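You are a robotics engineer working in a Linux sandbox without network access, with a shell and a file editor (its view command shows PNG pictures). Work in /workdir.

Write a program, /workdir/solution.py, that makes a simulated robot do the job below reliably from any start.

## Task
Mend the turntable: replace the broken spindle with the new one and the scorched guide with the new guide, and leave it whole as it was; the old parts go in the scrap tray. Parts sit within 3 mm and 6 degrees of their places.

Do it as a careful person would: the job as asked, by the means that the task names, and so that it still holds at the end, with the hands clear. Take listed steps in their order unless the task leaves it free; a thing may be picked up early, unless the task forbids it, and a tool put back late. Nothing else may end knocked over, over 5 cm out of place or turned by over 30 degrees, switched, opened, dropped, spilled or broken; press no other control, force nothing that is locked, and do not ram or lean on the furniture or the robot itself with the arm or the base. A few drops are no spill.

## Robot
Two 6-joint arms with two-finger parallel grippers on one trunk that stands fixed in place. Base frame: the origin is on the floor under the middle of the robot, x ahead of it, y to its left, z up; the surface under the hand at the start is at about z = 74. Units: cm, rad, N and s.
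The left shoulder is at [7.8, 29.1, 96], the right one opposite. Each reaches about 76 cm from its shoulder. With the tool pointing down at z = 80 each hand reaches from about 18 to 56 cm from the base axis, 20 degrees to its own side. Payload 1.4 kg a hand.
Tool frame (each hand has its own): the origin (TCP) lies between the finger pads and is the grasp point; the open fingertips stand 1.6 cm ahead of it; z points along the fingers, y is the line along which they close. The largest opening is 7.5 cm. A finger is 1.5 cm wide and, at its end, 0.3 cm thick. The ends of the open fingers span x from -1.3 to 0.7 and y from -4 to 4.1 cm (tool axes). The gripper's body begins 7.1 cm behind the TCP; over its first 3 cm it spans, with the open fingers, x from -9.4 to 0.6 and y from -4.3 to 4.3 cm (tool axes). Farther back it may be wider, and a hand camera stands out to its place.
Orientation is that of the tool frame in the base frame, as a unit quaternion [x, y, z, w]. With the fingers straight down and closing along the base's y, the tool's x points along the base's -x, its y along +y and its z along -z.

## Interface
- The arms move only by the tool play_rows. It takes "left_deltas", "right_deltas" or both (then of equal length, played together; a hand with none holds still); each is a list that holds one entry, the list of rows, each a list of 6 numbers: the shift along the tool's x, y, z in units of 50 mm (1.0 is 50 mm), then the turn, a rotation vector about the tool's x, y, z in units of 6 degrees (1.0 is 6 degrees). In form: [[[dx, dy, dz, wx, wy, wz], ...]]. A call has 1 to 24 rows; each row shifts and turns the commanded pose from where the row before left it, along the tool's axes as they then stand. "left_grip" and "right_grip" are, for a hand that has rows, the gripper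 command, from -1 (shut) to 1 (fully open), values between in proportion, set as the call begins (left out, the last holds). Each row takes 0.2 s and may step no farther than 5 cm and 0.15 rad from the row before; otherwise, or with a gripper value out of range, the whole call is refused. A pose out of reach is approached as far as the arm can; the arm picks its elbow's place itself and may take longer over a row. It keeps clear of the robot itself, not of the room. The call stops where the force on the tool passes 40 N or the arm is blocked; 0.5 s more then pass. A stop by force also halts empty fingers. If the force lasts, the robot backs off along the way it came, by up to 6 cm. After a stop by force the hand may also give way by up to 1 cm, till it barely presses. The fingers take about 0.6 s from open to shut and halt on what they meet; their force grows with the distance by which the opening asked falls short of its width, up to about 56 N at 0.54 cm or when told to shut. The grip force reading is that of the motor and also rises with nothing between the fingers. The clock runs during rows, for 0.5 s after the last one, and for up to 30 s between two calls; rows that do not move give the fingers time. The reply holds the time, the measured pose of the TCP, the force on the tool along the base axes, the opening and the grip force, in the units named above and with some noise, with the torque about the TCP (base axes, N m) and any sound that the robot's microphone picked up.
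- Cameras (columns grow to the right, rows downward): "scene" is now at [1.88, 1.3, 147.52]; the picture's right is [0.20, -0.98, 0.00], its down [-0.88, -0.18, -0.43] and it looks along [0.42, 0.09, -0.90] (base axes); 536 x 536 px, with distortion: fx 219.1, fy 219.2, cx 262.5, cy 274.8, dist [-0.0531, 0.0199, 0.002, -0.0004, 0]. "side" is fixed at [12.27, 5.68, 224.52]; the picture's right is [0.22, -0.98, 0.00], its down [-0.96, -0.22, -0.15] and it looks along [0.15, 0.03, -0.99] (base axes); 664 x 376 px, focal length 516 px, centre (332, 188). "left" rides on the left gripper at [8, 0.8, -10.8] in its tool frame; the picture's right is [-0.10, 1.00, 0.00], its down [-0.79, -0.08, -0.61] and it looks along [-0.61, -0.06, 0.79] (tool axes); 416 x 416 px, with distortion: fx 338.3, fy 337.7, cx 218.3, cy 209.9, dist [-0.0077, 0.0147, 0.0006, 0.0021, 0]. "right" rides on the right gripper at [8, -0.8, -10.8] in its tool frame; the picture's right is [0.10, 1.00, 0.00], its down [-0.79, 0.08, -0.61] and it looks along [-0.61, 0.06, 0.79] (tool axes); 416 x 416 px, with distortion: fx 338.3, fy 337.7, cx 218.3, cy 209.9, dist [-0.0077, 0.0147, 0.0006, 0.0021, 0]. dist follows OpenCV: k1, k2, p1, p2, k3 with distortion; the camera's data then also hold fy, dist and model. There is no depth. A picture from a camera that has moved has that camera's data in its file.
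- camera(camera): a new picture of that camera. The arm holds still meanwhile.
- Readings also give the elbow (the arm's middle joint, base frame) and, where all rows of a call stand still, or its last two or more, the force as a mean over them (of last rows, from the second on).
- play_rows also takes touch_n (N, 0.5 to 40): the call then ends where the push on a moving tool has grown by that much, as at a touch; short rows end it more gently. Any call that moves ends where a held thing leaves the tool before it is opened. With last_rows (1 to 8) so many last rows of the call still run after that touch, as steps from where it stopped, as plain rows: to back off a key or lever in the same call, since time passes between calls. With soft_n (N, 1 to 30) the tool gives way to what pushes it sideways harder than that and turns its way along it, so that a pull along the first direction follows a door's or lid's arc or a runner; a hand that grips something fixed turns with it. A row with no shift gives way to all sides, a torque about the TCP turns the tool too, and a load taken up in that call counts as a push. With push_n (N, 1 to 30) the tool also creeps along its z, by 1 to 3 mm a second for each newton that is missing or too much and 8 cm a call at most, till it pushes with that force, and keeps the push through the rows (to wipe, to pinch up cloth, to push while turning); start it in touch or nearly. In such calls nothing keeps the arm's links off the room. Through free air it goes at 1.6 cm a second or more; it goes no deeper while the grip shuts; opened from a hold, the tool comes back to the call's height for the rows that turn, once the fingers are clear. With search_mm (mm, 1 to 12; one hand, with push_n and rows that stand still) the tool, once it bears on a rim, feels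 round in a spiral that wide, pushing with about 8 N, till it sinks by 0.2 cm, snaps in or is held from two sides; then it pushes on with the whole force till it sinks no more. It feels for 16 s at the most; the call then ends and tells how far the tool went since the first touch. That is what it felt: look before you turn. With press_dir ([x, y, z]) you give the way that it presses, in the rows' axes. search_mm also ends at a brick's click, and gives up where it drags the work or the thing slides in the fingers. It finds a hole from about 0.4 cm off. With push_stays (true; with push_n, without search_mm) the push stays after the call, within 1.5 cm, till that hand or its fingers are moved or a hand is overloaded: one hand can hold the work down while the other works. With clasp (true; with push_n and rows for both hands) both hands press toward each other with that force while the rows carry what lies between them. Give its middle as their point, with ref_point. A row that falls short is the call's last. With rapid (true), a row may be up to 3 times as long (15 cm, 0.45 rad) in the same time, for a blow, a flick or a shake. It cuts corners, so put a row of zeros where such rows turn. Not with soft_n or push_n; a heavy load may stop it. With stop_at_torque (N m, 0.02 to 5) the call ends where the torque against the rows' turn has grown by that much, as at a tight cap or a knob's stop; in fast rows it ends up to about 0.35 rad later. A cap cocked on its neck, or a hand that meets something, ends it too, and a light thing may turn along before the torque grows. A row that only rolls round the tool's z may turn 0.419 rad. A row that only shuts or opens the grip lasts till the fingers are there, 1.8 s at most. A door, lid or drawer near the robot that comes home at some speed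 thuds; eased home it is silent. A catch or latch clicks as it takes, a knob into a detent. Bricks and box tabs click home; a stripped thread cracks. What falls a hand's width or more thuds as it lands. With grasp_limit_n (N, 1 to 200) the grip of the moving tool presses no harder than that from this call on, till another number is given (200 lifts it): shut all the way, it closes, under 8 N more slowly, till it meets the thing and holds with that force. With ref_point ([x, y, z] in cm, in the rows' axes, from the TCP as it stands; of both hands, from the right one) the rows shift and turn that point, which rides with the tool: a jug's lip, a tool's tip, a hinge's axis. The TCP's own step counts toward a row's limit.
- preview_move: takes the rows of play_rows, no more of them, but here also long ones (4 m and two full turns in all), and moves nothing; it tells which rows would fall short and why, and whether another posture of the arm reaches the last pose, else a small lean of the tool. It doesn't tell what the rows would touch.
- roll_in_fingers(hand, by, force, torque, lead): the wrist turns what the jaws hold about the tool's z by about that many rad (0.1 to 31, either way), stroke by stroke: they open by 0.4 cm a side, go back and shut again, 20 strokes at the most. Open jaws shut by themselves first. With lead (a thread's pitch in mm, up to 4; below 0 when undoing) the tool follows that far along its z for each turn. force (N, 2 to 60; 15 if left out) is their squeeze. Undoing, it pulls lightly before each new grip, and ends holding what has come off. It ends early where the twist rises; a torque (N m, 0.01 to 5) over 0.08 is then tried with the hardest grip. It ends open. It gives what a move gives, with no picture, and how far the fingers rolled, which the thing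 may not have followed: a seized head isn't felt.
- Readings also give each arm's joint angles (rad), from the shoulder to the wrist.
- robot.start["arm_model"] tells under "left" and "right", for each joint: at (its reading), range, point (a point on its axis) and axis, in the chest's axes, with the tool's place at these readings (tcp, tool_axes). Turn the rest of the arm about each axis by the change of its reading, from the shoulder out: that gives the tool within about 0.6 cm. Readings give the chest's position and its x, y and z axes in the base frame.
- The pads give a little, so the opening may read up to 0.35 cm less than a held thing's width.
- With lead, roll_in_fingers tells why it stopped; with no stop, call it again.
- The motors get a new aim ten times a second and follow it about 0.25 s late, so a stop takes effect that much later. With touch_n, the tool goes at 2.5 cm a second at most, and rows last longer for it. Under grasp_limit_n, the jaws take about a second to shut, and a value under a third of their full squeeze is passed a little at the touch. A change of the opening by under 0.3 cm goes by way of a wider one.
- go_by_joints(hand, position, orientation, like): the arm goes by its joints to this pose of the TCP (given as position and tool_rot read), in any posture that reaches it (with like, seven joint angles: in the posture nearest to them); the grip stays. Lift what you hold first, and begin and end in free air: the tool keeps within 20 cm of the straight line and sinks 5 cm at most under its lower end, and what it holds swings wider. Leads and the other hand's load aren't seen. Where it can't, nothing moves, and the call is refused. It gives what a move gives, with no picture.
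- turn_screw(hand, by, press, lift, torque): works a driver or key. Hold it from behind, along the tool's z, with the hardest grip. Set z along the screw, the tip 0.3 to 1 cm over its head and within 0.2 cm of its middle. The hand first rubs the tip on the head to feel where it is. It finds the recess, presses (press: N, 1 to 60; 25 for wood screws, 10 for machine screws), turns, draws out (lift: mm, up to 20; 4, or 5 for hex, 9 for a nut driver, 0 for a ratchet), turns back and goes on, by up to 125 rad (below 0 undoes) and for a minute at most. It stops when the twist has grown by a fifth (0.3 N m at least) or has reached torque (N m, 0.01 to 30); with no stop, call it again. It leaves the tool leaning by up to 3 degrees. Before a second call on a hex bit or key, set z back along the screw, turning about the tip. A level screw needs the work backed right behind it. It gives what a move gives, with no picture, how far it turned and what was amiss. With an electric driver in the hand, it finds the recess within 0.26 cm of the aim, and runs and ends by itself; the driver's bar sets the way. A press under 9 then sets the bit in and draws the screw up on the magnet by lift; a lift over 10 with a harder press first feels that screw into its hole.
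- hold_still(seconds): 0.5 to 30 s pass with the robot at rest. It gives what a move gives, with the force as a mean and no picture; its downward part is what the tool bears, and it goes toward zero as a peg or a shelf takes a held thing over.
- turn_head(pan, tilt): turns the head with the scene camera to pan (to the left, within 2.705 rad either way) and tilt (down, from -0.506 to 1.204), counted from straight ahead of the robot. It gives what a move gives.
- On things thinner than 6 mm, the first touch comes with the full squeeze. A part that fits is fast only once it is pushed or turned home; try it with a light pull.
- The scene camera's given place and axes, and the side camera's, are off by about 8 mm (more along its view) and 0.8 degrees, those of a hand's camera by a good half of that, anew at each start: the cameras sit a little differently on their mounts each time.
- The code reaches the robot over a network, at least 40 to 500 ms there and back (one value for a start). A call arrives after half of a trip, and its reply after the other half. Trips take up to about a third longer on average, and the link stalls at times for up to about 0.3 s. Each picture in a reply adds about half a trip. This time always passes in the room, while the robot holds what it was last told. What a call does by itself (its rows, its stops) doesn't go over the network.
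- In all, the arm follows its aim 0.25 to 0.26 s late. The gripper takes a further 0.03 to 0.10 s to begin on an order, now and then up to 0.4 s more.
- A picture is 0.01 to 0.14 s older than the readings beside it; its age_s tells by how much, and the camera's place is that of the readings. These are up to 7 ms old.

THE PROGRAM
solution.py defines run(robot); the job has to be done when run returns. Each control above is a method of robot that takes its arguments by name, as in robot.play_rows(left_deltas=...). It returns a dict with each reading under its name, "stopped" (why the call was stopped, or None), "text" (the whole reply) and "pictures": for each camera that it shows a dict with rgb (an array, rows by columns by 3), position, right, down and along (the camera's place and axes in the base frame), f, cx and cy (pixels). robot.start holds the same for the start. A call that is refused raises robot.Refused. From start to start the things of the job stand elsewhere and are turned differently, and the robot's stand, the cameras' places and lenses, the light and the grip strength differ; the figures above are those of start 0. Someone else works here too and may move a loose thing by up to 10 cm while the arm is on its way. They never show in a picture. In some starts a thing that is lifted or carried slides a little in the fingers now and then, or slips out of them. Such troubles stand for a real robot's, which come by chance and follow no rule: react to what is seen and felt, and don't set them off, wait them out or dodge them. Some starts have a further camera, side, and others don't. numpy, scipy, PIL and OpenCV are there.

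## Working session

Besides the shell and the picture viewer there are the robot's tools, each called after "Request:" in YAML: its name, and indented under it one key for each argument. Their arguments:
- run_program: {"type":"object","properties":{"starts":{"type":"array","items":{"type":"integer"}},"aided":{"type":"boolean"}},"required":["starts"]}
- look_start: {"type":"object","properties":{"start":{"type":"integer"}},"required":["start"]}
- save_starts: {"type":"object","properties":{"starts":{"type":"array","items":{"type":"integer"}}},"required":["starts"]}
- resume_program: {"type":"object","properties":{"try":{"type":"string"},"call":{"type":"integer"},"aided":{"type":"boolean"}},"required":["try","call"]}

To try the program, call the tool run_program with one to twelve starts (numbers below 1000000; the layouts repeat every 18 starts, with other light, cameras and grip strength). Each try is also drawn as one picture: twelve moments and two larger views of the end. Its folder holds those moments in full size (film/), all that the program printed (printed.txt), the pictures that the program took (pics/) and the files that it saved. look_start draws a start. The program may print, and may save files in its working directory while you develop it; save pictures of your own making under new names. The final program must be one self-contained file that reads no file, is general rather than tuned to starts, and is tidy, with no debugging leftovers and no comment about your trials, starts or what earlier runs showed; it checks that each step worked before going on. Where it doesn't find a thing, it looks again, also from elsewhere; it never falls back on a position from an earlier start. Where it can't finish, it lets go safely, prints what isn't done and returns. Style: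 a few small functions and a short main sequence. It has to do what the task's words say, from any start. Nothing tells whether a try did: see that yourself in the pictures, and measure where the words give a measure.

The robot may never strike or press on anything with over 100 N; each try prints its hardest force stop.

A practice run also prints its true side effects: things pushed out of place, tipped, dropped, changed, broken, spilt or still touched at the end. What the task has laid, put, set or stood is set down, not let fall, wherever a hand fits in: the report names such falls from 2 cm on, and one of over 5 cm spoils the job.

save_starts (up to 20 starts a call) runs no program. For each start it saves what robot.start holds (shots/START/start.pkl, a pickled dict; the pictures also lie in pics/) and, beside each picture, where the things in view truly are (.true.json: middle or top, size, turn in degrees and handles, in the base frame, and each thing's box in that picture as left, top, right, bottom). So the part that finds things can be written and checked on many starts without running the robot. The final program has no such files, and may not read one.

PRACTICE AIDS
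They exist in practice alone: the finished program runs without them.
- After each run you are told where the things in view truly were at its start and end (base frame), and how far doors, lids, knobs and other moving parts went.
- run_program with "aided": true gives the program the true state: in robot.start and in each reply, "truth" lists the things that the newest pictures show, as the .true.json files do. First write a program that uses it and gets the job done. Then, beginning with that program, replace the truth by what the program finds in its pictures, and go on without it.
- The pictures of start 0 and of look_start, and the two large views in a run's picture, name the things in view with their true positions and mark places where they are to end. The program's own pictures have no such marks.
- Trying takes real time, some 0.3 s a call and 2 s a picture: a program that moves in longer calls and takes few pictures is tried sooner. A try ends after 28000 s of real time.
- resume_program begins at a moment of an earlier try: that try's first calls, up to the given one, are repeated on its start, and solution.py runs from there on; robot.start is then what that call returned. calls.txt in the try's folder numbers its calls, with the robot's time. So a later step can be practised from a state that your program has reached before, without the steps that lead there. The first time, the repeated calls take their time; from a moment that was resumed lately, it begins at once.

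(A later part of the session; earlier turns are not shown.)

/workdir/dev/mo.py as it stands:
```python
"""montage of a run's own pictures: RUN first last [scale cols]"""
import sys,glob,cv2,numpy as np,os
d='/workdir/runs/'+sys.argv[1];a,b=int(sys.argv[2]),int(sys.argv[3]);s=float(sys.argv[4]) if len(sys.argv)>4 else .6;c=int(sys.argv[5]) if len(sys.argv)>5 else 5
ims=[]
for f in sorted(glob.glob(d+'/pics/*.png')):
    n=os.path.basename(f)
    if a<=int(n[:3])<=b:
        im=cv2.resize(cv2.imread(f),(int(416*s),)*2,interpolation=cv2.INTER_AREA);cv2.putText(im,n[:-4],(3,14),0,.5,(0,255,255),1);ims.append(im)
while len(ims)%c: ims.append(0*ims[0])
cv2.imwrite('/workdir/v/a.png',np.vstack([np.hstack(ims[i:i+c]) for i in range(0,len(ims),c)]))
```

View /workdir/v/b.png

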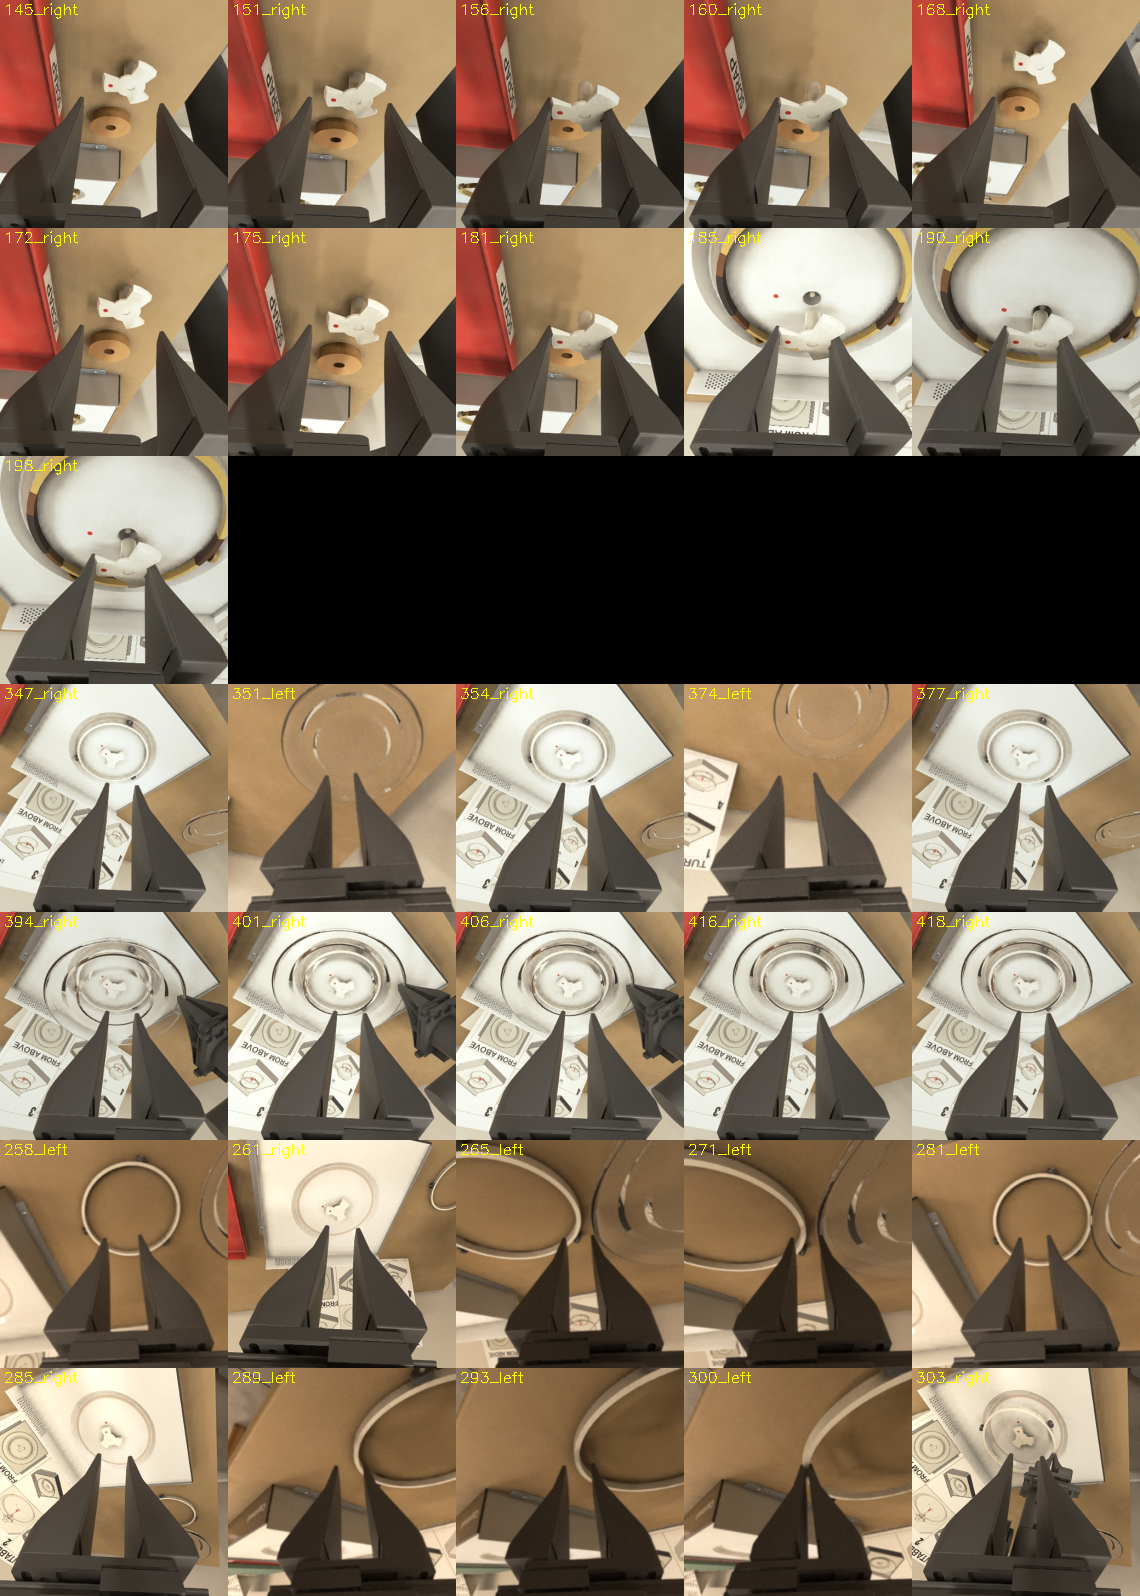

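Request:
run_program:
  starts: [310001,310002,310003,310004,310005,310006,310007,310008,310009,310010,310011,310012]

```text
start 310001: the program ran to its end; ended at 866 s after 467 calls; force stops 0; side effects: none; picture: runs/089_start310001/film.png
truly, at the start (base frame, cm): new guide middle [36.1, 29.0, 74.7], turned -84.0 degrees; glass platter middle [33.0, -2.0, 81.1], turned -90.0 degrees; new spindle middle [21.3, -32.5, 75.4], turned 146.0 degrees; scorched guide middle [33.0, -2.0, 79.2], turned -40.0 degrees; scrap top [39.5, -34.0, 74.4], turned -90.0 degrees; scrap tray middle [39.5, -34.0, 75.5], turned -90.0 degrees; drilled block middle [21.5, -27.0, 74.8], turned -90.0 degrees; first new guide wheel middle [36.9, 21.1, 74.7], turned to 0.0 degrees (shut 0.0, open 360.0); second new guide wheel middle [42.6, 33.8, 74.7], turned to -0.0 degrees (shut 0.0, open 360.0); leaflet middle [66.4, 1.4, 87.3], turned -84.0 degrees
truly, at the end (base frame, cm): new guide middle [33.0, -2.0, 79.2], turned -41.0 degrees; glass platter middle [32.9, -1.9, 81.1], turned -89.0 degrees; new spindle middle [33.0, -2.2, 79.0], turned -88.0 degrees; broken spindle middle [40.4, -34.3, 75.8], turned -93.0 degrees; scorched guide middle [40.0, -33.9, 75.1], turned -44.0 degrees; scrap top [39.5, -34.0, 74.4], turned -90.0 degrees; third scorched guide wheel middle [32.3, -36.0, 75.1], turned to -21.0 degrees (shut 0.0, open 360.0); scrap tray middle [39.5, -34.0, 75.5], turned -90.0 degrees; first scorched guide wheel middle [45.7, -39.5, 75.1], turned to 22.0 degrees (shut 0.0, open 360.0); second scorched guide wheel middle [42.0, -26.1, 75.1], turned to 8.2 degrees (shut 0.0, open 360.0); drilled block middle [21.5, -27.0, 74.8], turned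 -90.0 degrees
truly, parts that move: first new guide wheel turns from 0 (shut) to 360 (open) degrees: 0 at the start, -0.2 to 0.6 on the way, 0.6 at the end; second new guide wheel turns from 0 (shut) to 360 (open) degrees: -0 at the start, -3.4 to -0 on the way, -3.4 at the end; third new guide wheel turns from 0 (shut) to 360 (open) degrees: -0 at the start, -0 to 2.8 on the way, 2.6 at the end; third scorched guide wheel turns from 0 (shut) to 360 (open) degrees: -19.1 at the start, -21 to -19.1 on the way, -21 at the end; second scorched guide wheel turns from 0 (shut) to 360 (open) degrees: -3.4 at the start, -4.6 to 8.2 on the way, 8.2 at the end; first scorched guide wheel turns from 0 (shut) to 360 (open) degrees: 22.1 at the start, 22 to 22.1 on the way, 22 at the end
glass platter: the hand is blocked; trying again
glass platter: its way is blocked; trying again
The turntable is mended.

start 310002: the program ran to its end; ended at 697 s after 310 calls; force stops 0; side effects: none; picture: runs/089_start310002/film.png
truly, at the start (base frame, cm): new guide middle [44.3, 31.7, 74.7], turned -80.0 degrees; glass platter middle [43.0, -2.0, 81.1], turned -90.0 degrees; new spindle middle [24.8, -23.4, 75.4], turned 97.0 degrees; scrap top [49.5, -34.0, 74.4], turned -90.0 degrees; drilled block middle [31.5, -27.0, 74.8], turned -90.0 degrees; first new guide wheel middle [45.7, 23.8, 74.7], turned to 0.0 degrees (shut 0.0, open 360.0); scrap tray middle [49.5, -34.0, 75.5], turned -90.0 degrees
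truly, at the end (base frame, cm): new guide middle [42.9, -1.9, 79.2], turned -41.0 degrees; glass platter middle [42.9, -1.9, 81.1], turned -89.0 degrees; new spindle middle [43.0, -2.2, 79.0], turned -90.0 degrees; broken spindle middle [50.5, -34.4, 75.8], turned -93.0 degrees; scorched guide middle [50.2, -33.8, 75.1], turned -45.0 degrees; scrap top [49.5, -34.0, 74.4], turned -90.0 degrees; third scorched guide wheel middle [42.4, -35.8, 75.1], turned to -28.3 degrees (shut 0.0, open 360.0); drilled block middle [31.5, -27.0, 74.8], turned -90.0 degrees; scrap tray middle [49.5, -34.0, 75.5], turned -90.0 degrees; first scorched guide wheel middle [55.8, -39.5, 75.1], turned to 12.7 degrees (shut 0.0, open 360.0); second scorched guide wheel middle [52.3, -26.1, 75.1], turned to 25.9 degrees (shut 0.0, open 360.0)
truly, parts that move: first new guide wheel turns from 0 (shut) to 360 (open) degrees: 0 at the start, -4.4 to 0 on the way, -2.3 at the end; third new guide wheel turns from 0 (shut) to 360 (open) degrees: -0 at the start, -0 to 0.9 on the way, 0.9 at the end; second new guide wheel turns from 0 (shut) to 360 (open) degrees: -0 at the start, -0.5 to -0 on the way, -0 at the end; third scorched guide wheel turns from 0 (shut) to 360 (open) degrees: -29.5 at the start, -29.5 to -28.3 on the way, -28.3 at the end; first scorched guide wheel turns from 0 (shut) to 360 (open) degrees: 11 at the start, 11 to 12.7 on the way, 12.7 at the end; second scorched guide wheel turns from 0 (shut) to 360 (open) degrees: 20.2 at the start, 19.6 to 25.9 on the way, 25.9 at the end
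The turntable is mended.

start 310003: the program ran to its end; ended at 517 s after 282 calls; force stops 0; side effects: none; picture: runs/089_start310003/film.png
truly, at the start (base frame, cm): new guide middle [43.3, 41.2, 74.7], turned -71.0 degrees; glass platter middle [43.0, 13.0, 81.1], turned -90.0 degrees; new spindle middle [33.7, -23.4, 75.4], turned 0.0 degrees; scorched guide middle [43.0, 13.0, 79.2], turned -40.0 degrees; scrap top [49.5, -19.0, 74.4], turned -90.0 degrees; drilled block middle [31.5, -12.0, 74.8], turned -90.0 degrees; first new guide wheel middle [45.9, 33.7, 74.7], turned to -0.0 degrees (shut 0.0, open 360.0); scrap tray middle [49.5, -19.0, 75.5], turned -90.0 degrees
truly, at the end (base frame, cm): new guide middle [42.9, 13.0, 79.2], turned -40.0 degrees; glass platter middle [42.8, 13.1, 81.1], turned -89.0 degrees; new spindle middle [43.0, 12.8, 79.0], turned -90.0 degrees; broken spindle middle [50.3, -19.0, 75.8], turned -90.0 degrees; scorched guide middle [50.1, -18.8, 75.1], turned -45.0 degrees; scrap top [49.5, -19.0, 74.4], turned -90.0 degrees; third scorched guide wheel middle [42.4, -20.9, 75.1], turned to -7.8 degrees (shut 0.0, open 360.0); scrap tray middle [49.5, -19.0, 75.5], turned -90.0 degrees; first scorched guide wheel middle [55.8, -24.5, 75.1], turned to -0.1 degrees (shut 0.0, open 360.0); drilled block middle [31.5, -12.0, 74.8], turned -90.0 degrees; second scorched guide wheel middle [52.2, -11.1, 75.1], turned to 13.3 degrees (shut 0.0, open 360.0)
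truly, parts that move: first new guide wheel turns from 0 (shut) to 360 (open) degrees: -0 at the start, -0 to 1.8 on the way, 1.8 at the end; third new guide wheel turns from 0 (shut) to 360 (open) degrees: -0 at the start, -0 to 1.5 on the way, 1.5 at the end; second new guide wheel turns from 0 (shut) to 360 (open) degrees: -0 at the start, -1 to -0 on the way, -1 at the end; third scorched guide wheel turns from 0 (shut) to 360 (open) degrees: -8.9 at the start, -8.9 to -7.8 on the way, -7.8 at the end; first scorched guide wheel turns from 0 (shut) to 360 (open) degrees: -0.1 at the start, -0.1 to -0.1 on the way, -0.1 at the end; second scorched guide wheel turns from 0 (shut) to 360 (open) degrees: 2.6 at the start, 2.6 to 13.3 on the way, 13.3 at the end
The turntable is mended.

start 310004: the program ran to its end; ended at 659 s after 309 calls; force stops 0; side effects: none; picture: runs/089_start310004/film.png
truly, at the start (base frame, cm): new guide middle [44.6, 26.1, 74.7], turned -39.0 degrees; glass platter middle [38.0, -7.0, 81.1], turned -90.0 degrees; new spindle middle [25.4, -26.6, 75.4], turned -170.0 degrees; scrap top [44.5, -39.0, 74.4], turned -90.0 degrees; drilled block middle [26.5, -32.0, 74.8], turned -90.0 degrees; third new guide wheel middle [37.2, 23.2, 74.7], turned to -0.0 degrees (shut 0.0, open 360.0); scrap tray middle [44.5, -39.0, 75.5], turned -90.0 degrees; first new guide wheel middle [50.8, 21.0, 74.7], turned to 0.0 degrees (shut 0.0, open 360.0)
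truly, at the end (base frame, cm): new guide middle [37.9, -7.0, 79.2], turned -40.0 degrees; glass platter middle [37.9, -7.2, 81.1], turned -91.0 degrees; new spindle middle [38.0, -7.2, 79.0], turned -90.0 degrees; broken spindle middle [45.3, -39.2, 75.8], turned -92.0 degrees; scorched guide middle [45.2, -38.4, 75.1], turned -45.0 degrees; scrap top [44.5, -39.0, 74.4], turned -90.0 degrees; third scorched guide wheel middle [37.5, -40.4, 75.1], turned to 13.8 degrees (shut 0.0, open 360.0); drilled block middle [26.5, -32.0, 74.8], turned -90.0 degrees; scrap tray middle [44.5, -39.0, 75.5], turned -90.0 degrees; second scorched guide wheel middle [47.3, -30.7, 75.1], turned to 12.1 degrees (shut 0.0, open 360.0); first scorched guide wheel middle [50.8, -44.1, 75.1], turned to 3.2 degrees (shut 0.0, open 360.0)
truly, parts that move: third new guide wheel turns from 0 (shut) to 360 (open) degrees: -0 at the start, -0 to 0.1 on the way, 0.1 at the end; first new guide wheel turns from 0 (shut) to 360 (open) degrees: 0 at the start, 0 to 0.2 on the way, 0.2 at the end; second new guide wheel turns from 0 (shut) to 360 (open) degrees: -0 at the start, -4.1 to -0 on the way, -4.1 at the end; third scorched guide wheel turns from 0 (shut) to 360 (open) degrees: -0.7 at the start, -0.7 to 13.8 on the way, 13.8 at the end; second scorched guide wheel turns from 0 (shut) to 360 (open) degrees: -3.8 at the start, -5.5 to 12.1 on the way, 12.1 at the end; first scorched guide wheel turns from 0 (shut) to 360 (open) degrees: 3.9 at the start, 3.2 to 3.9 on the way, 3.2 at the end
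The turntable is mended.

start 310005: the program ran to its end; ended at 564 s after 320 calls; force stops 0; side effects: none; picture: runs/089_start310005/film.png
truly, at the start (base frame, cm): new guide middle [44.1, 22.2, 74.7], turned -64.0 degrees; glass platter middle [43.0, -7.0, 81.1], turned -90.0 degrees; new spindle middle [31.1, -40.5, 75.4], turned -85.0 degrees; scrap top [49.5, -39.0, 74.4], turned -90.0 degrees; drilled block middle [31.5, -32.0, 74.8], turned -90.0 degrees; third new guide wheel middle [36.1, 22.7, 74.7], turned to -0.0 degrees (shut 0.0, open 360.0); scrap tray middle [49.5, -39.0, 75.5], turned -90.0 degrees; second new guide wheel middle [48.6, 28.8, 74.7], turned to -0.0 degrees (shut 0.0, open 360.0)
truly, at the end (base frame, cm): new guide middle [42.8, -7.0, 79.2], turned -41.0 degrees; glass platter middle [42.9, -6.9, 81.1], turned -89.0 degrees; new spindle middle [43.0, -7.2, 79.0], turned -90.0 degrees; broken spindle middle [50.4, -39.3, 75.8], turned -93.0 degrees; scorched guide middle [50.2, -38.8, 75.1], turned -45.0 degrees; scrap top [49.5, -39.0, 74.4], turned -90.0 degrees; third scorched guide wheel middle [42.5, -41.0, 75.1], turned to 6.3 degrees (shut 0.0, open 360.0); drilled block middle [31.5, -32.0, 74.8], turned -90.0 degrees; scrap tray middle [49.5, -39.0, 75.5], turned -90.0 degrees; second scorched guide wheel middle [52.2, -31.1, 75.1], turned to -13.8 degrees (shut 0.0, open 360.0); first scorched guide wheel middle [55.9, -44.5, 75.1], turned to 2.0 degrees (shut 0.0, open 360.0)
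truly, parts that move: third new guide wheel turns from 0 (shut) to 360 (open) degrees: -0 at the start, -0.3 to -0 on the way, -0.3 at the end; second new guide wheel turns from 0 (shut) to 360 (open) degrees: -0 at the start, -3.9 to -0 on the way, -3.9 at the end; first new guide wheel turns from 0 (shut) to 360 (open) degrees: -0 at the start, -0 to 1.4 on the way, 1.4 at the end; third scorched guide wheel turns from 0 (shut) to 360 (open) degrees: 3.9 at the start, 3.9 to 6.3 on the way, 6.3 at the end; second scorched guide wheel turns from 0 (shut) to 360 (open) degrees: -7.7 at the start, -13.8 to -7.7 on the way, -13.8 at the end; first scorched guide wheel turns from 0 (shut) to 360 (open) degrees: 2 at the start, 2 to 2 on the way, 2 at the end
The turntable is mended.

start 310006: the program ran to its end; ended at 752 s after 356 calls; force stops 0; side effects: none; picture: runs/089_start310006/film.png
truly, at the start (base frame, cm): new guide middle [46.1, 42.0, 74.7], turned -66.0 degrees; glass platter middle [48.0, 13.0, 81.1], turned -90.0 degrees; new spindle middle [31.5, -14.1, 75.2], turned -95.0 degrees; scorched guide middle [48.0, 13.0, 79.2], turned -40.0 degrees; scrap top [54.5, -19.0, 74.4], turned -90.0 degrees; drilled block middle [36.2, -15.4, 74.8], turned -92.0 degrees; third new guide wheel middle [38.1, 42.8, 74.7], turned to -0.0 degrees (shut 0.0, open 360.0); scrap tray middle [54.5, -19.0, 75.5], turned -90.0 degrees; second new guide wheel middle [50.7, 48.5, 74.7], turned to -0.0 degrees (shut 0.0, open 360.0)
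truly, at the end (base frame, cm): new guide middle [48.0, 12.9, 79.2], turned -40.0 degrees; glass platter middle [48.0, 12.9, 81.1], turned -90.0 degrees; new spindle middle [48.0, 12.8, 79.0], turned -89.0 degrees; broken spindle middle [55.3, -19.1, 75.8], turned -90.0 degrees; scorched guide middle [55.2, -18.6, 75.1], turned -45.0 degrees; scrap top [54.5, -19.0, 74.4], turned -90.0 degrees; third scorched guide wheel middle [47.5, -20.7, 75.1], turned to 4.9 degrees (shut 0.0, open 360.0); drilled block middle [36.2, -15.4, 74.8], turned -92.0 degrees; scrap tray middle [54.5, -19.0, 75.5], turned -90.0 degrees; first scorched guide wheel middle [60.8, -24.3, 75.1], turned to 7.2 degrees (shut 0.0, open 360.0); second scorched guide wheel middle [57.3, -10.9, 75.1], turned to -15.8 degrees (shut 0.0, open 360.0)
truly, parts that move: third new guide wheel turns from 0 (shut) to 360 (open) degrees: -0 at the start, -0 to 0.5 on the way, 0.5 at the end; second new guide wheel turns from 0 (shut) to 360 (open) degrees: -0 at the start, -1.8 to -0 on the way, -1.7 at the end; first new guide wheel turns from 0 (shut) to 360 (open) degrees: 0 at the start, 0 to 3.2 on the way, 3.2 at the end; third scorched guide wheel turns from 0 (shut) to 360 (open) degrees: 5.3 at the start, 4.9 to 5.3 on the way, 4.9 at the end; first scorched guide wheel turns from 0 (shut) to 360 (open) degrees: -1.8 at the start, -1.8 to 7.2 on the way, 7.2 at the end; second scorched guide wheel turns from 0 (shut) to 360 (open) degrees: -16 at the start, -16.8 to -15.2 on the way, -15.8 at the end
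The turntable is mended.

start 310007: the program ran to its end; ended at 501 s after 282 calls; force stops 0; side effects: none; picture: runs/089_start310007/film.png
truly, at the start (base frame, cm): new guide middle [34.9, 40.6, 74.7], turned -69.0 degrees; glass platter middle [43.0, 8.0, 81.1], turned -90.0 degrees; new spindle middle [30.0, -24.4, 75.4], turned 149.0 degrees; scrap top [49.5, -24.0, 74.4], turned -90.0 degrees; drilled block middle [33.0, -22.6, 74.8], turned -101.0 degrees; first new guide wheel middle [37.8, 33.2, 74.7], turned to 0.0 degrees (shut 0.0, open 360.0); scrap tray middle [49.5, -24.0, 75.5], turned -90.0 degrees
truly, at the end (base frame, cm): new guide middle [43.0, 7.9, 79.2], turned -40.0 degrees; glass platter middle [43.0, 7.8, 81.1], turned -91.0 degrees; new spindle middle [43.0, 7.8, 79.0], turned -90.0 degrees; broken spindle middle [50.1, -24.1, 75.8], turned -90.0 degrees; scorched guide middle [50.0, -24.0, 75.1], turned -45.0 degrees; scrap top [49.5, -24.0, 74.4], turned -90.0 degrees; third scorched guide wheel middle [42.3, -26.0, 75.1], turned to -7.7 degrees (shut 0.0, open 360.0); drilled block middle [33.0, -22.6, 74.8], turned -101.0 degrees; scrap tray middle [49.5, -24.0, 75.5], turned -90.0 degrees; first scorched guide wheel middle [55.7, -29.7, 75.1], turned to -2.4 degrees (shut 0.0, open 360.0); second scorched guide wheel middle [52.2, -16.2, 75.1], turned to -3.9 degrees (shut 0.0, open 360.0)
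truly, parts that move: first new guide wheel turns from 0 (shut) to 360 (open) degrees: 0 at the start, -0.2 to 0.5 on the way, 0.5 at the end; third new guide wheel turns from 0 (shut) to 360 (open) degrees: -0 at the start, -0 to -0 on the way, -0 at the end; second new guide wheel turns from 0 (shut) to 360 (open) degrees: -0 at the start, -0 to 4.2 on the way, 4.2 at the end; third scorched guide wheel turns from 0 (shut) to 360 (open) degrees: -6.6 at the start, -7.7 to -6.6 on the way, -7.7 at the end; second scorched guide wheel turns from 0 (shut) to 360 (open) degrees: -0.2 at the start, -3.9 to -0.2 on the way, -3.9 at the end; first scorched guide wheel turns from 0 (shut) to 360 (open) degrees: 0.8 at the start, -2.4 to 1.2 on the way, -2.4 at the end
The turntable is mended.

start 310008: the program ran to its end; ended at 491 s after 285 calls; force stops 0; side effects: none; picture: runs/089_start310008/film.png
truly, at the start (base frame, cm): new guide middle [41.6, 25.2, 74.7], turned -82.0 degrees; glass platter middle [48.0, -7.0, 81.1], turned -90.0 degrees; new spindle middle [29.2, -25.8, 75.4], turned -58.0 degrees; scorched guide middle [48.0, -7.0, 79.2], turned -40.0 degrees; scrap top [54.5, -39.0, 74.4], turned -90.0 degrees; drilled block middle [36.5, -32.0, 74.8], turned -90.0 degrees; first new guide wheel middle [42.8, 17.3, 74.7], turned to 0.0 degrees (shut 0.0, open 360.0); third new guide wheel middle [34.2, 28.2, 74.7], turned to -0.0 degrees (shut 0.0, open 360.0); scrap tray middle [54.5, -39.0, 75.5], turned -90.0 degrees; second new guide wheel middle [47.9, 30.2, 74.7], turned to -0.0 degrees (shut 0.0, open 360.0)
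truly, at the end (base frame, cm): new guide middle [48.1, -7.1, 79.2], turned -40.0 degrees; glass platter middle [48.1, -7.2, 81.1], turned -89.0 degrees; new spindle middle [48.0, -7.2, 79.0], turned -90.0 degrees; broken spindle middle [55.3, -38.7, 75.8], turned -90.0 degrees; scorched guide middle [55.1, -38.7, 75.1], turned -46.0 degrees; scrap top [54.5, -39.0, 74.4], turned -90.0 degrees; drilled block middle [36.5, -32.0, 74.8], turned -90.0 degrees; third scorched guide wheel middle [47.4, -40.6, 75.1], turned to -9.2 degrees (shut 0.0, open 360.0); scrap tray middle [54.5, -39.0, 75.5], turned -90.0 degrees; second scorched guide wheel middle [57.3, -31.0, 75.1], turned to 4.2 degrees (shut 0.0, open 360.0); first scorched guide wheel middle [60.7, -44.4, 75.1], turned to -0.6 degrees (shut 0.0, open 360.0)
truly, parts that move: first new guide wheel turns from 0 (shut) to 360 (open) degrees: 0 at the start, -0.2 to 3.5 on the way, 3.5 at the end; third new guide wheel turns from 0 (shut) to 360 (open) degrees: -0 at the start, -0.6 to -0 on the way, -0.6 at the end; second new guide wheel turns from 0 (shut) to 360 (open) degrees: -0 at the start, -1.2 to 0.3 on the way, -1.2 at the end; third scorched guide wheel turns from 0 (shut) to 360 (open) degrees: -5.3 at the start, -9.2 to -5.3 on the way, -9.2 at the end; second scorched guide wheel turns from 0 (shut) to 360 (open) degrees: -8.9 at the start, -8.9 to 4.2 on the way, 4.2 at the end; first scorched guide wheel turns from 0 (shut) to 360 (open) degrees: -0.8 at the start, -0.8 to -0.6 on the way, -0.6 at the end
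The turntable is mended.

start 310009: the program ran to its end; ended at 651 s after 336 calls; force stops 0; side effects: none; picture: runs/089_start310009/film.png
truly, at the start (base frame, cm): new guide middle [42.5, 39.4, 74.7], turned -57.0 degrees; glass platter middle [43.0, 8.0, 81.1], turned -90.0 degrees; new spindle middle [26.0, -16.7, 75.4], turned 6.0 degrees; scrap top [49.5, -24.0, 74.4], turned -90.0 degrees; drilled block middle [31.5, -17.0, 74.8], turned -90.0 degrees; scrap tray middle [49.5, -24.0, 75.5], turned -90.0 degrees; third new guide wheel middle [34.5, 39.0, 74.7], turned to -0.0 degrees (shut 0.0, open 360.0)
truly, at the end (base frame, cm): new guide middle [42.9, 8.1, 79.2], turned -40.0 degrees; glass platter middle [42.8, 8.1, 81.1], turned -90.0 degrees; new spindle middle [43.0, 7.8, 79.0], turned -90.0 degrees; broken spindle middle [50.0, -24.3, 75.8], turned -89.0 degrees; scorched guide middle [50.2, -24.3, 75.1], turned -45.0 degrees; scrap top [49.5, -24.0, 74.4], turned -90.0 degrees; third scorched guide wheel middle [42.4, -26.4, 75.1], turned to -1.1 degrees (shut 0.0, open 360.0); drilled block middle [31.5, -17.0, 74.8], turned -90.0 degrees; scrap tray middle [49.5, -24.0, 75.5], turned -90.0 degrees; first scorched guide wheel middle [55.8, -30.0, 75.1], turned to 3.9 degrees (shut 0.0, open 360.0); second scorched guide wheel middle [52.2, -16.6, 75.1], turned to -12.0 degrees (shut 0.0, open 360.0)
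truly, parts that move: third new guide wheel turns from 0 (shut) to 360 (open) degrees: -0 at the start, -2.3 to -0 on the way, -2.3 at the end; first new guide wheel turns from 0 (shut) to 360 (open) degrees: 0 at the start, 0 to 1.1 on the way, 1.1 at the end; second new guide wheel turns from 0 (shut) to 360 (open) degrees: -0 at the start, -0.9 to -0 on the way, -0.9 at the end; third scorched guide wheel turns from 0 (shut) to 360 (open) degrees: 1.5 at the start, -1.2 to 1.5 on the way, -1.1 at the end; first scorched guide wheel turns from 0 (shut) to 360 (open) degrees: 2.6 at the start, 2.6 to 6.8 on the way, 3.9 at the end; second scorched guide wheel turns from 0 (shut) to 360 (open) degrees: -5.3 at the start, -12 to -5.3 on the way, -12 at the end
The turntable is mended.

start 310010: the program ran to its end; ended at 762 s after 368 calls; force stops 0; side effects: none; picture: runs/089_start310010/film.png
truly, at the start (base frame, cm): new guide middle [41.1, 33.1, 74.7], turned -84.0 degrees; glass platter middle [43.0, 3.0, 81.1], turned -90.0 degrees; new spindle middle [29.4, -15.5, 75.4], turned 115.0 degrees; scrap top [49.5, -29.0, 74.4], turned -90.0 degrees; first new guide wheel middle [41.9, 25.2, 74.7], turned to -0.0 degrees (shut 0.0, open 360.0); drilled block middle [31.5, -22.0, 74.8], turned -90.0 degrees; third new guide wheel middle [33.8, 36.4, 74.7], turned to -0.0 degrees (shut 0.0, open 360.0); second new guide wheel middle [47.6, 37.8, 74.7], turned to -0.0 degrees (shut 0.0, open 360.0); scrap tray middle [49.5, -29.0, 75.5], turned -90.0 degrees
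truly, at the end (base frame, cm): new guide middle [43.1, 2.9, 79.2], turned -40.0 degrees; glass platter middle [43.1, 3.0, 81.1], turned -89.0 degrees; new spindle middle [43.0, 2.8, 79.0], turned -90.0 degrees; broken spindle middle [50.2, -29.3, 75.8], turned -93.0 degrees; scorched guide middle [50.0, -29.0, 75.1], turned -45.0 degrees; scrap top [49.5, -29.0, 74.4], turned -90.0 degrees; third scorched guide wheel middle [42.3, -31.1, 75.1], turned to -6.3 degrees (shut 0.0, open 360.0); drilled block middle [31.5, -22.0, 74.8], turned -90.0 degrees; scrap tray middle [49.5, -29.0, 75.5], turned -90.0 degrees; first scorched guide wheel middle [55.7, -34.6, 75.1], turned to 15.7 degrees (shut 0.0, open 360.0); second scorched guide wheel middle [52.0, -21.2, 75.1], turned to -0.4 degrees (shut 0.0, open 360.0)
truly, parts that move: first new guide wheel turns from 0 (shut) to 360 (open) degrees: -0 at the start, -2.5 to -0 on the way, -1 at the end; third new guide wheel turns from 0 (shut) to 360 (open) degrees: -0 at the start, -0.4 to -0 on the way, -0.4 at the end; second new guide wheel turns from 0 (shut) to 360 (open) degrees: -0 at the start, -0.5 to 1.4 on the way, 1.4 at the end; third scorched guide wheel turns from 0 (shut) to 360 (open) degrees: -3.3 at the start, -6.3 to -3.3 on the way, -6.3 at the end; first scorched guide wheel turns from 0 (shut) to 360 (open) degrees: 6.9 at the start, 6.9 to 15.7 on the way, 15.7 at the end; second scorched guide wheel turns from 0 (shut) to 360 (open) degrees: -2.8 at the start, -2.8 to -0.4 on the way, -0.4 at the end
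scorched guide: it is not between the fingers; trying again
The turntable is mended.

start 310011: the program ran to its end; ended at 422 s after 192 calls; force stops 0; side effects: none; picture: runs/089_start310011/film.png
truly, at the start (base frame, cm): new guide middle [50.5, 33.9, 74.7], turned -65.0 degrees; glass platter middle [48.0, 3.0, 81.1], turned -90.0 degrees; new spindle middle [36.1, -31.6, 75.4], turned 5.0 degrees; scrap top [54.5, -29.0, 74.4], turned -90.0 degrees; drilled block middle [36.5, -22.0, 74.8], turned -90.0 degrees; third new guide wheel middle [42.6, 34.6, 74.7], turned to -0.0 degrees (shut 0.0, open 360.0); scrap tray middle [54.5, -29.0, 75.5], turned -90.0 degrees; second new guide wheel middle [55.2, 40.4, 74.7], turned to -0.0 degrees (shut 0.0, open 360.0)
truly, at the end (base frame, cm): new guide middle [50.5, 33.9, 74.7], turned -65.0 degrees; glass platter middle [43.7, 59.8, 75.2], turned -90.0 degrees; new spindle middle [36.1, -31.6, 75.4], turned 5.0 degrees; scorched guide middle [48.0, 3.2, 79.2], turned -39.0 degrees; scrap top [54.5, -29.0, 74.4], turned -90.0 degrees; drilled block middle [36.5, -22.0, 74.8], turned -90.0 degrees; scrap tray middle [54.5, -29.0, 75.5], turned -90.0 degrees
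truly, parts that move: third new guide wheel turns from 0 (shut) to 360 (open) degrees: -0 at the start, -0 to -0 on the way, -0 at the end; second new guide wheel turns from 0 (shut) to 360 (open) degrees: -0 at the start, -0 to -0 on the way, -0 at the end; first new guide wheel turns from 0 (shut) to 360 (open) degrees: -0 at the start, -0 to -0 on the way, -0 at the end; third scorched guide wheel turns from 0 (shut) to 360 (open) degrees: 0.9 at the start, 0.9 to 0.9 on the way, 0.9 at the end; first scorched guide wheel turns from 0 (shut) to 360 (open) degrees: 6.5 at the start, 6.5 to 6.5 on the way, 6.5 at the end; second scorched guide wheel turns from 0 (shut) to 360 (open) degrees: -15.1 at the start, -15.1 to -15.1 on the way, -15.1 at the end
broken spindle: it is not between the fingers; trying again
Stopped, as no hand can take the broken spindle. Not done: replace the spindle, replace the guide, put the platter back, check the scrap tray.

start 310012: the program ran to its end; ended at 544 s after 287 calls; force stops 0; side effects: none; picture: runs/089_start310012/film.png
truly, at the start (base frame, cm): new guide middle [31.8, 44.0, 74.7], turned -80.0 degrees; glass platter middle [38.0, 13.0, 81.1], turned -90.0 degrees; new spindle middle [25.3, -18.6, 75.4], turned 167.0 degrees; scrap top [44.5, -19.0, 74.4], turned -90.0 degrees; drilled block middle [28.1, -14.9, 74.8], turned -100.0 degrees; first new guide wheel middle [33.3, 36.1, 74.7], turned to 0.0 degrees (shut 0.0, open 360.0); scrap tray middle [44.5, -19.0, 75.5], turned -90.0 degrees; leaflet middle [68.6, 10.3, 87.3], turned -93.0 degrees
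truly, at the end (base frame, cm): new guide middle [38.0, 13.0, 79.2], turned -40.0 degrees; glass platter middle [38.0, 12.8, 81.1], turned -88.0 degrees; new spindle middle [38.0, 12.8, 79.0], turned -90.0 degrees; broken spindle middle [45.2, -19.3, 75.8], turned -90.0 degrees; scorched guide middle [44.8, -19.0, 75.1], turned -45.0 degrees; scrap top [44.5, -19.0, 74.4], turned -90.0 degrees; third scorched guide wheel middle [37.1, -21.1, 75.1], turned to -6.9 degrees (shut 0.0, open 360.0); first scorched guide wheel middle [50.5, -24.6, 75.1], turned to 22.2 degrees (shut 0.0, open 360.0); scrap tray middle [44.5, -19.0, 75.5], turned -90.0 degrees; drilled block middle [28.1, -14.9, 74.8], turned -100.0 degrees; second scorched guide wheel middle [46.8, -11.3, 75.1], turned to 0.1 degrees (shut 0.0, open 360.0)
truly, parts that move: first new guide wheel turns from 0 (shut) to 360 (open) degrees: 0 at the start, -0.1 to 0.7 on the way, 0.7 at the end; second new guide wheel turns from 0 (shut) to 360 (open) degrees: -0 at the start, -0.2 to -0 on the way, -0.1 at the end; third new guide wheel turns from 0 (shut) to 360 (open) degrees: -0 at the start, -0 to 0.6 on the way, 0.6 at the end; third scorched guide wheel turns from 0 (shut) to 360 (open) degrees: -6.5 at the start, -7.2 to -6.5 on the way, -6.9 at the end; first scorched guide wheel turns from 0 (shut) to 360 (open) degrees: 7.7 at the start, 7.7 to 22.2 on the way, 22.2 at the end; second scorched guide wheel turns from 0 (shut) to 360 (open) degrees: 0.1 at the start, 0.1 to 0.1 on the way, 0.1 at the end
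The turntable is mended.
```

```bash
cd /workdir && ls runs/089_start310011/pics | grep png | sed 's/.png//' | tr '\n' ' '; grep -v "play_rows\|camera" runs/089_start310011/calls.txt; cd dev && python mo.py 089_start310011 85 150 0.62 5
```

```text
000_left 000_right 000_scene 000_side 002_left 004_right 010_left 016_right 019_right 023_right 027_right 030_right 032_right 039_left 043_left 047_left 051_left 056_right 059_left 063_left 096_left 099_left 103_left 106_right 110_right 113_right 118_right 122_right 130_right 139_right 143_right 146_right 149_right 153_right 156_right 159_right 163_right 166_right 169_right 172_right 175_right 179_right 182_right 186_right 189_right 192_right 195_right 199_right 203_right 207_right 210_right 214_right 217_right 220_right 223_right 228_right 107 206.7 s go_by_joints
```

View /workdir/v/a.png

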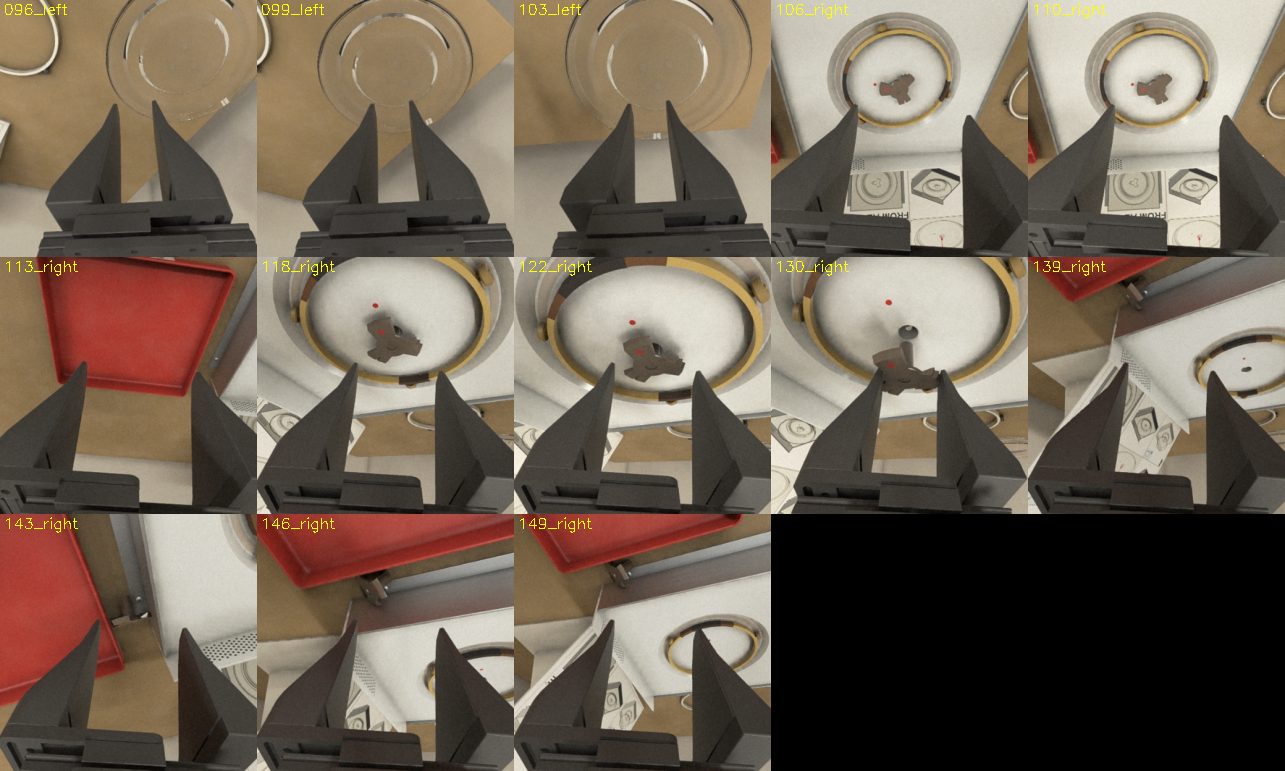

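```bash
cd /workdir/dev && python mo.py 089_start310011 150 230 0.5 6; ls /workdir/dev; grep -n "def hand_balls" -A22 ../src/*.py | cut -d- -f3- | cut -c1-130
```

```text
ab.py
aik.py
an1.py
an2.py
an3.py
ba1.pkl
ba1.py
ba2.pkl
ba2.py
ba3.py
ba4.py
ba5.py
bb.pkl
bb.py
bc.py
bias.py
e.py
ed.py
ev.py
final_063.py
final_075.py
final_079.py
final_088.py
fing.py
fl.py
fr.py
gd.py
ins.py
jumps.py
kin.py
lugs.pkl
mo.py
mock.py
o1.txt
o2.txt
ov.py
pc.py
picks.pkl
pl.py
pl1.py
rec.py
rel.py
res.py
rp.py
sh.py
sl.py
sm.py
sp0.py
sp1.py
spi.py
st.py
sv.py
t.py
t2.py
u.py
unused.py
views.pkl
x1.py
x2.py
x3.py
x4.py
x_base.py
y0.py
y1.py
y2.py
y3.py
y4.py
y5.py
y6.py
y7.py
y8.py
z0.py
z1.py
z2.py
z3.py
z5.py
zd.py
../src/c_shapes.py:88:def hand_balls(opening):
    finger = FINGER_BALLS + [0, opening / 2, 0, 0]
    return np.r_[finger, finger * [1, -1, 1, 1], BODY_BALLS]


FINGER_EDGES = np.array([[[0.6, 0.15, 1.25, 0.15], [0.5, 0.4, -1.3, 0.4], [0, 1.5, -7, 1.5]],
                         [[-0.35, 0.15, 1.25, 0.15], [-2.7, 0.3, -1.4, 0.3], [-8, 0.5, -7, 0.8]]])
FINGER_BALLS = np.linspace(FINGER_EDGES[:, :-1], FINGER_EDGES[:, 1:], 6).reshape(-1, 4)
BODY_BALLS = np.r_[balls([[x, y, -9.5] for x in (-7.5, -4.4, -1.3) for y in (-4.5, -1.5, 1.5, 4.5)], 2.6),
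                   balls([[-4.4, 0, z] for z in (-14, -17, -20)], 4.2), [[3, 0, -12.5, 1.5], [8.8, 0, -11.8, 2.8]]]
LINK_RADIUS = 5.0
ROBOT_SOLIDS = (box((-20, 15.5), (-45, 45), (79, 92.5)), box((-20, 13), (-40, 40), (90, 160)))
```

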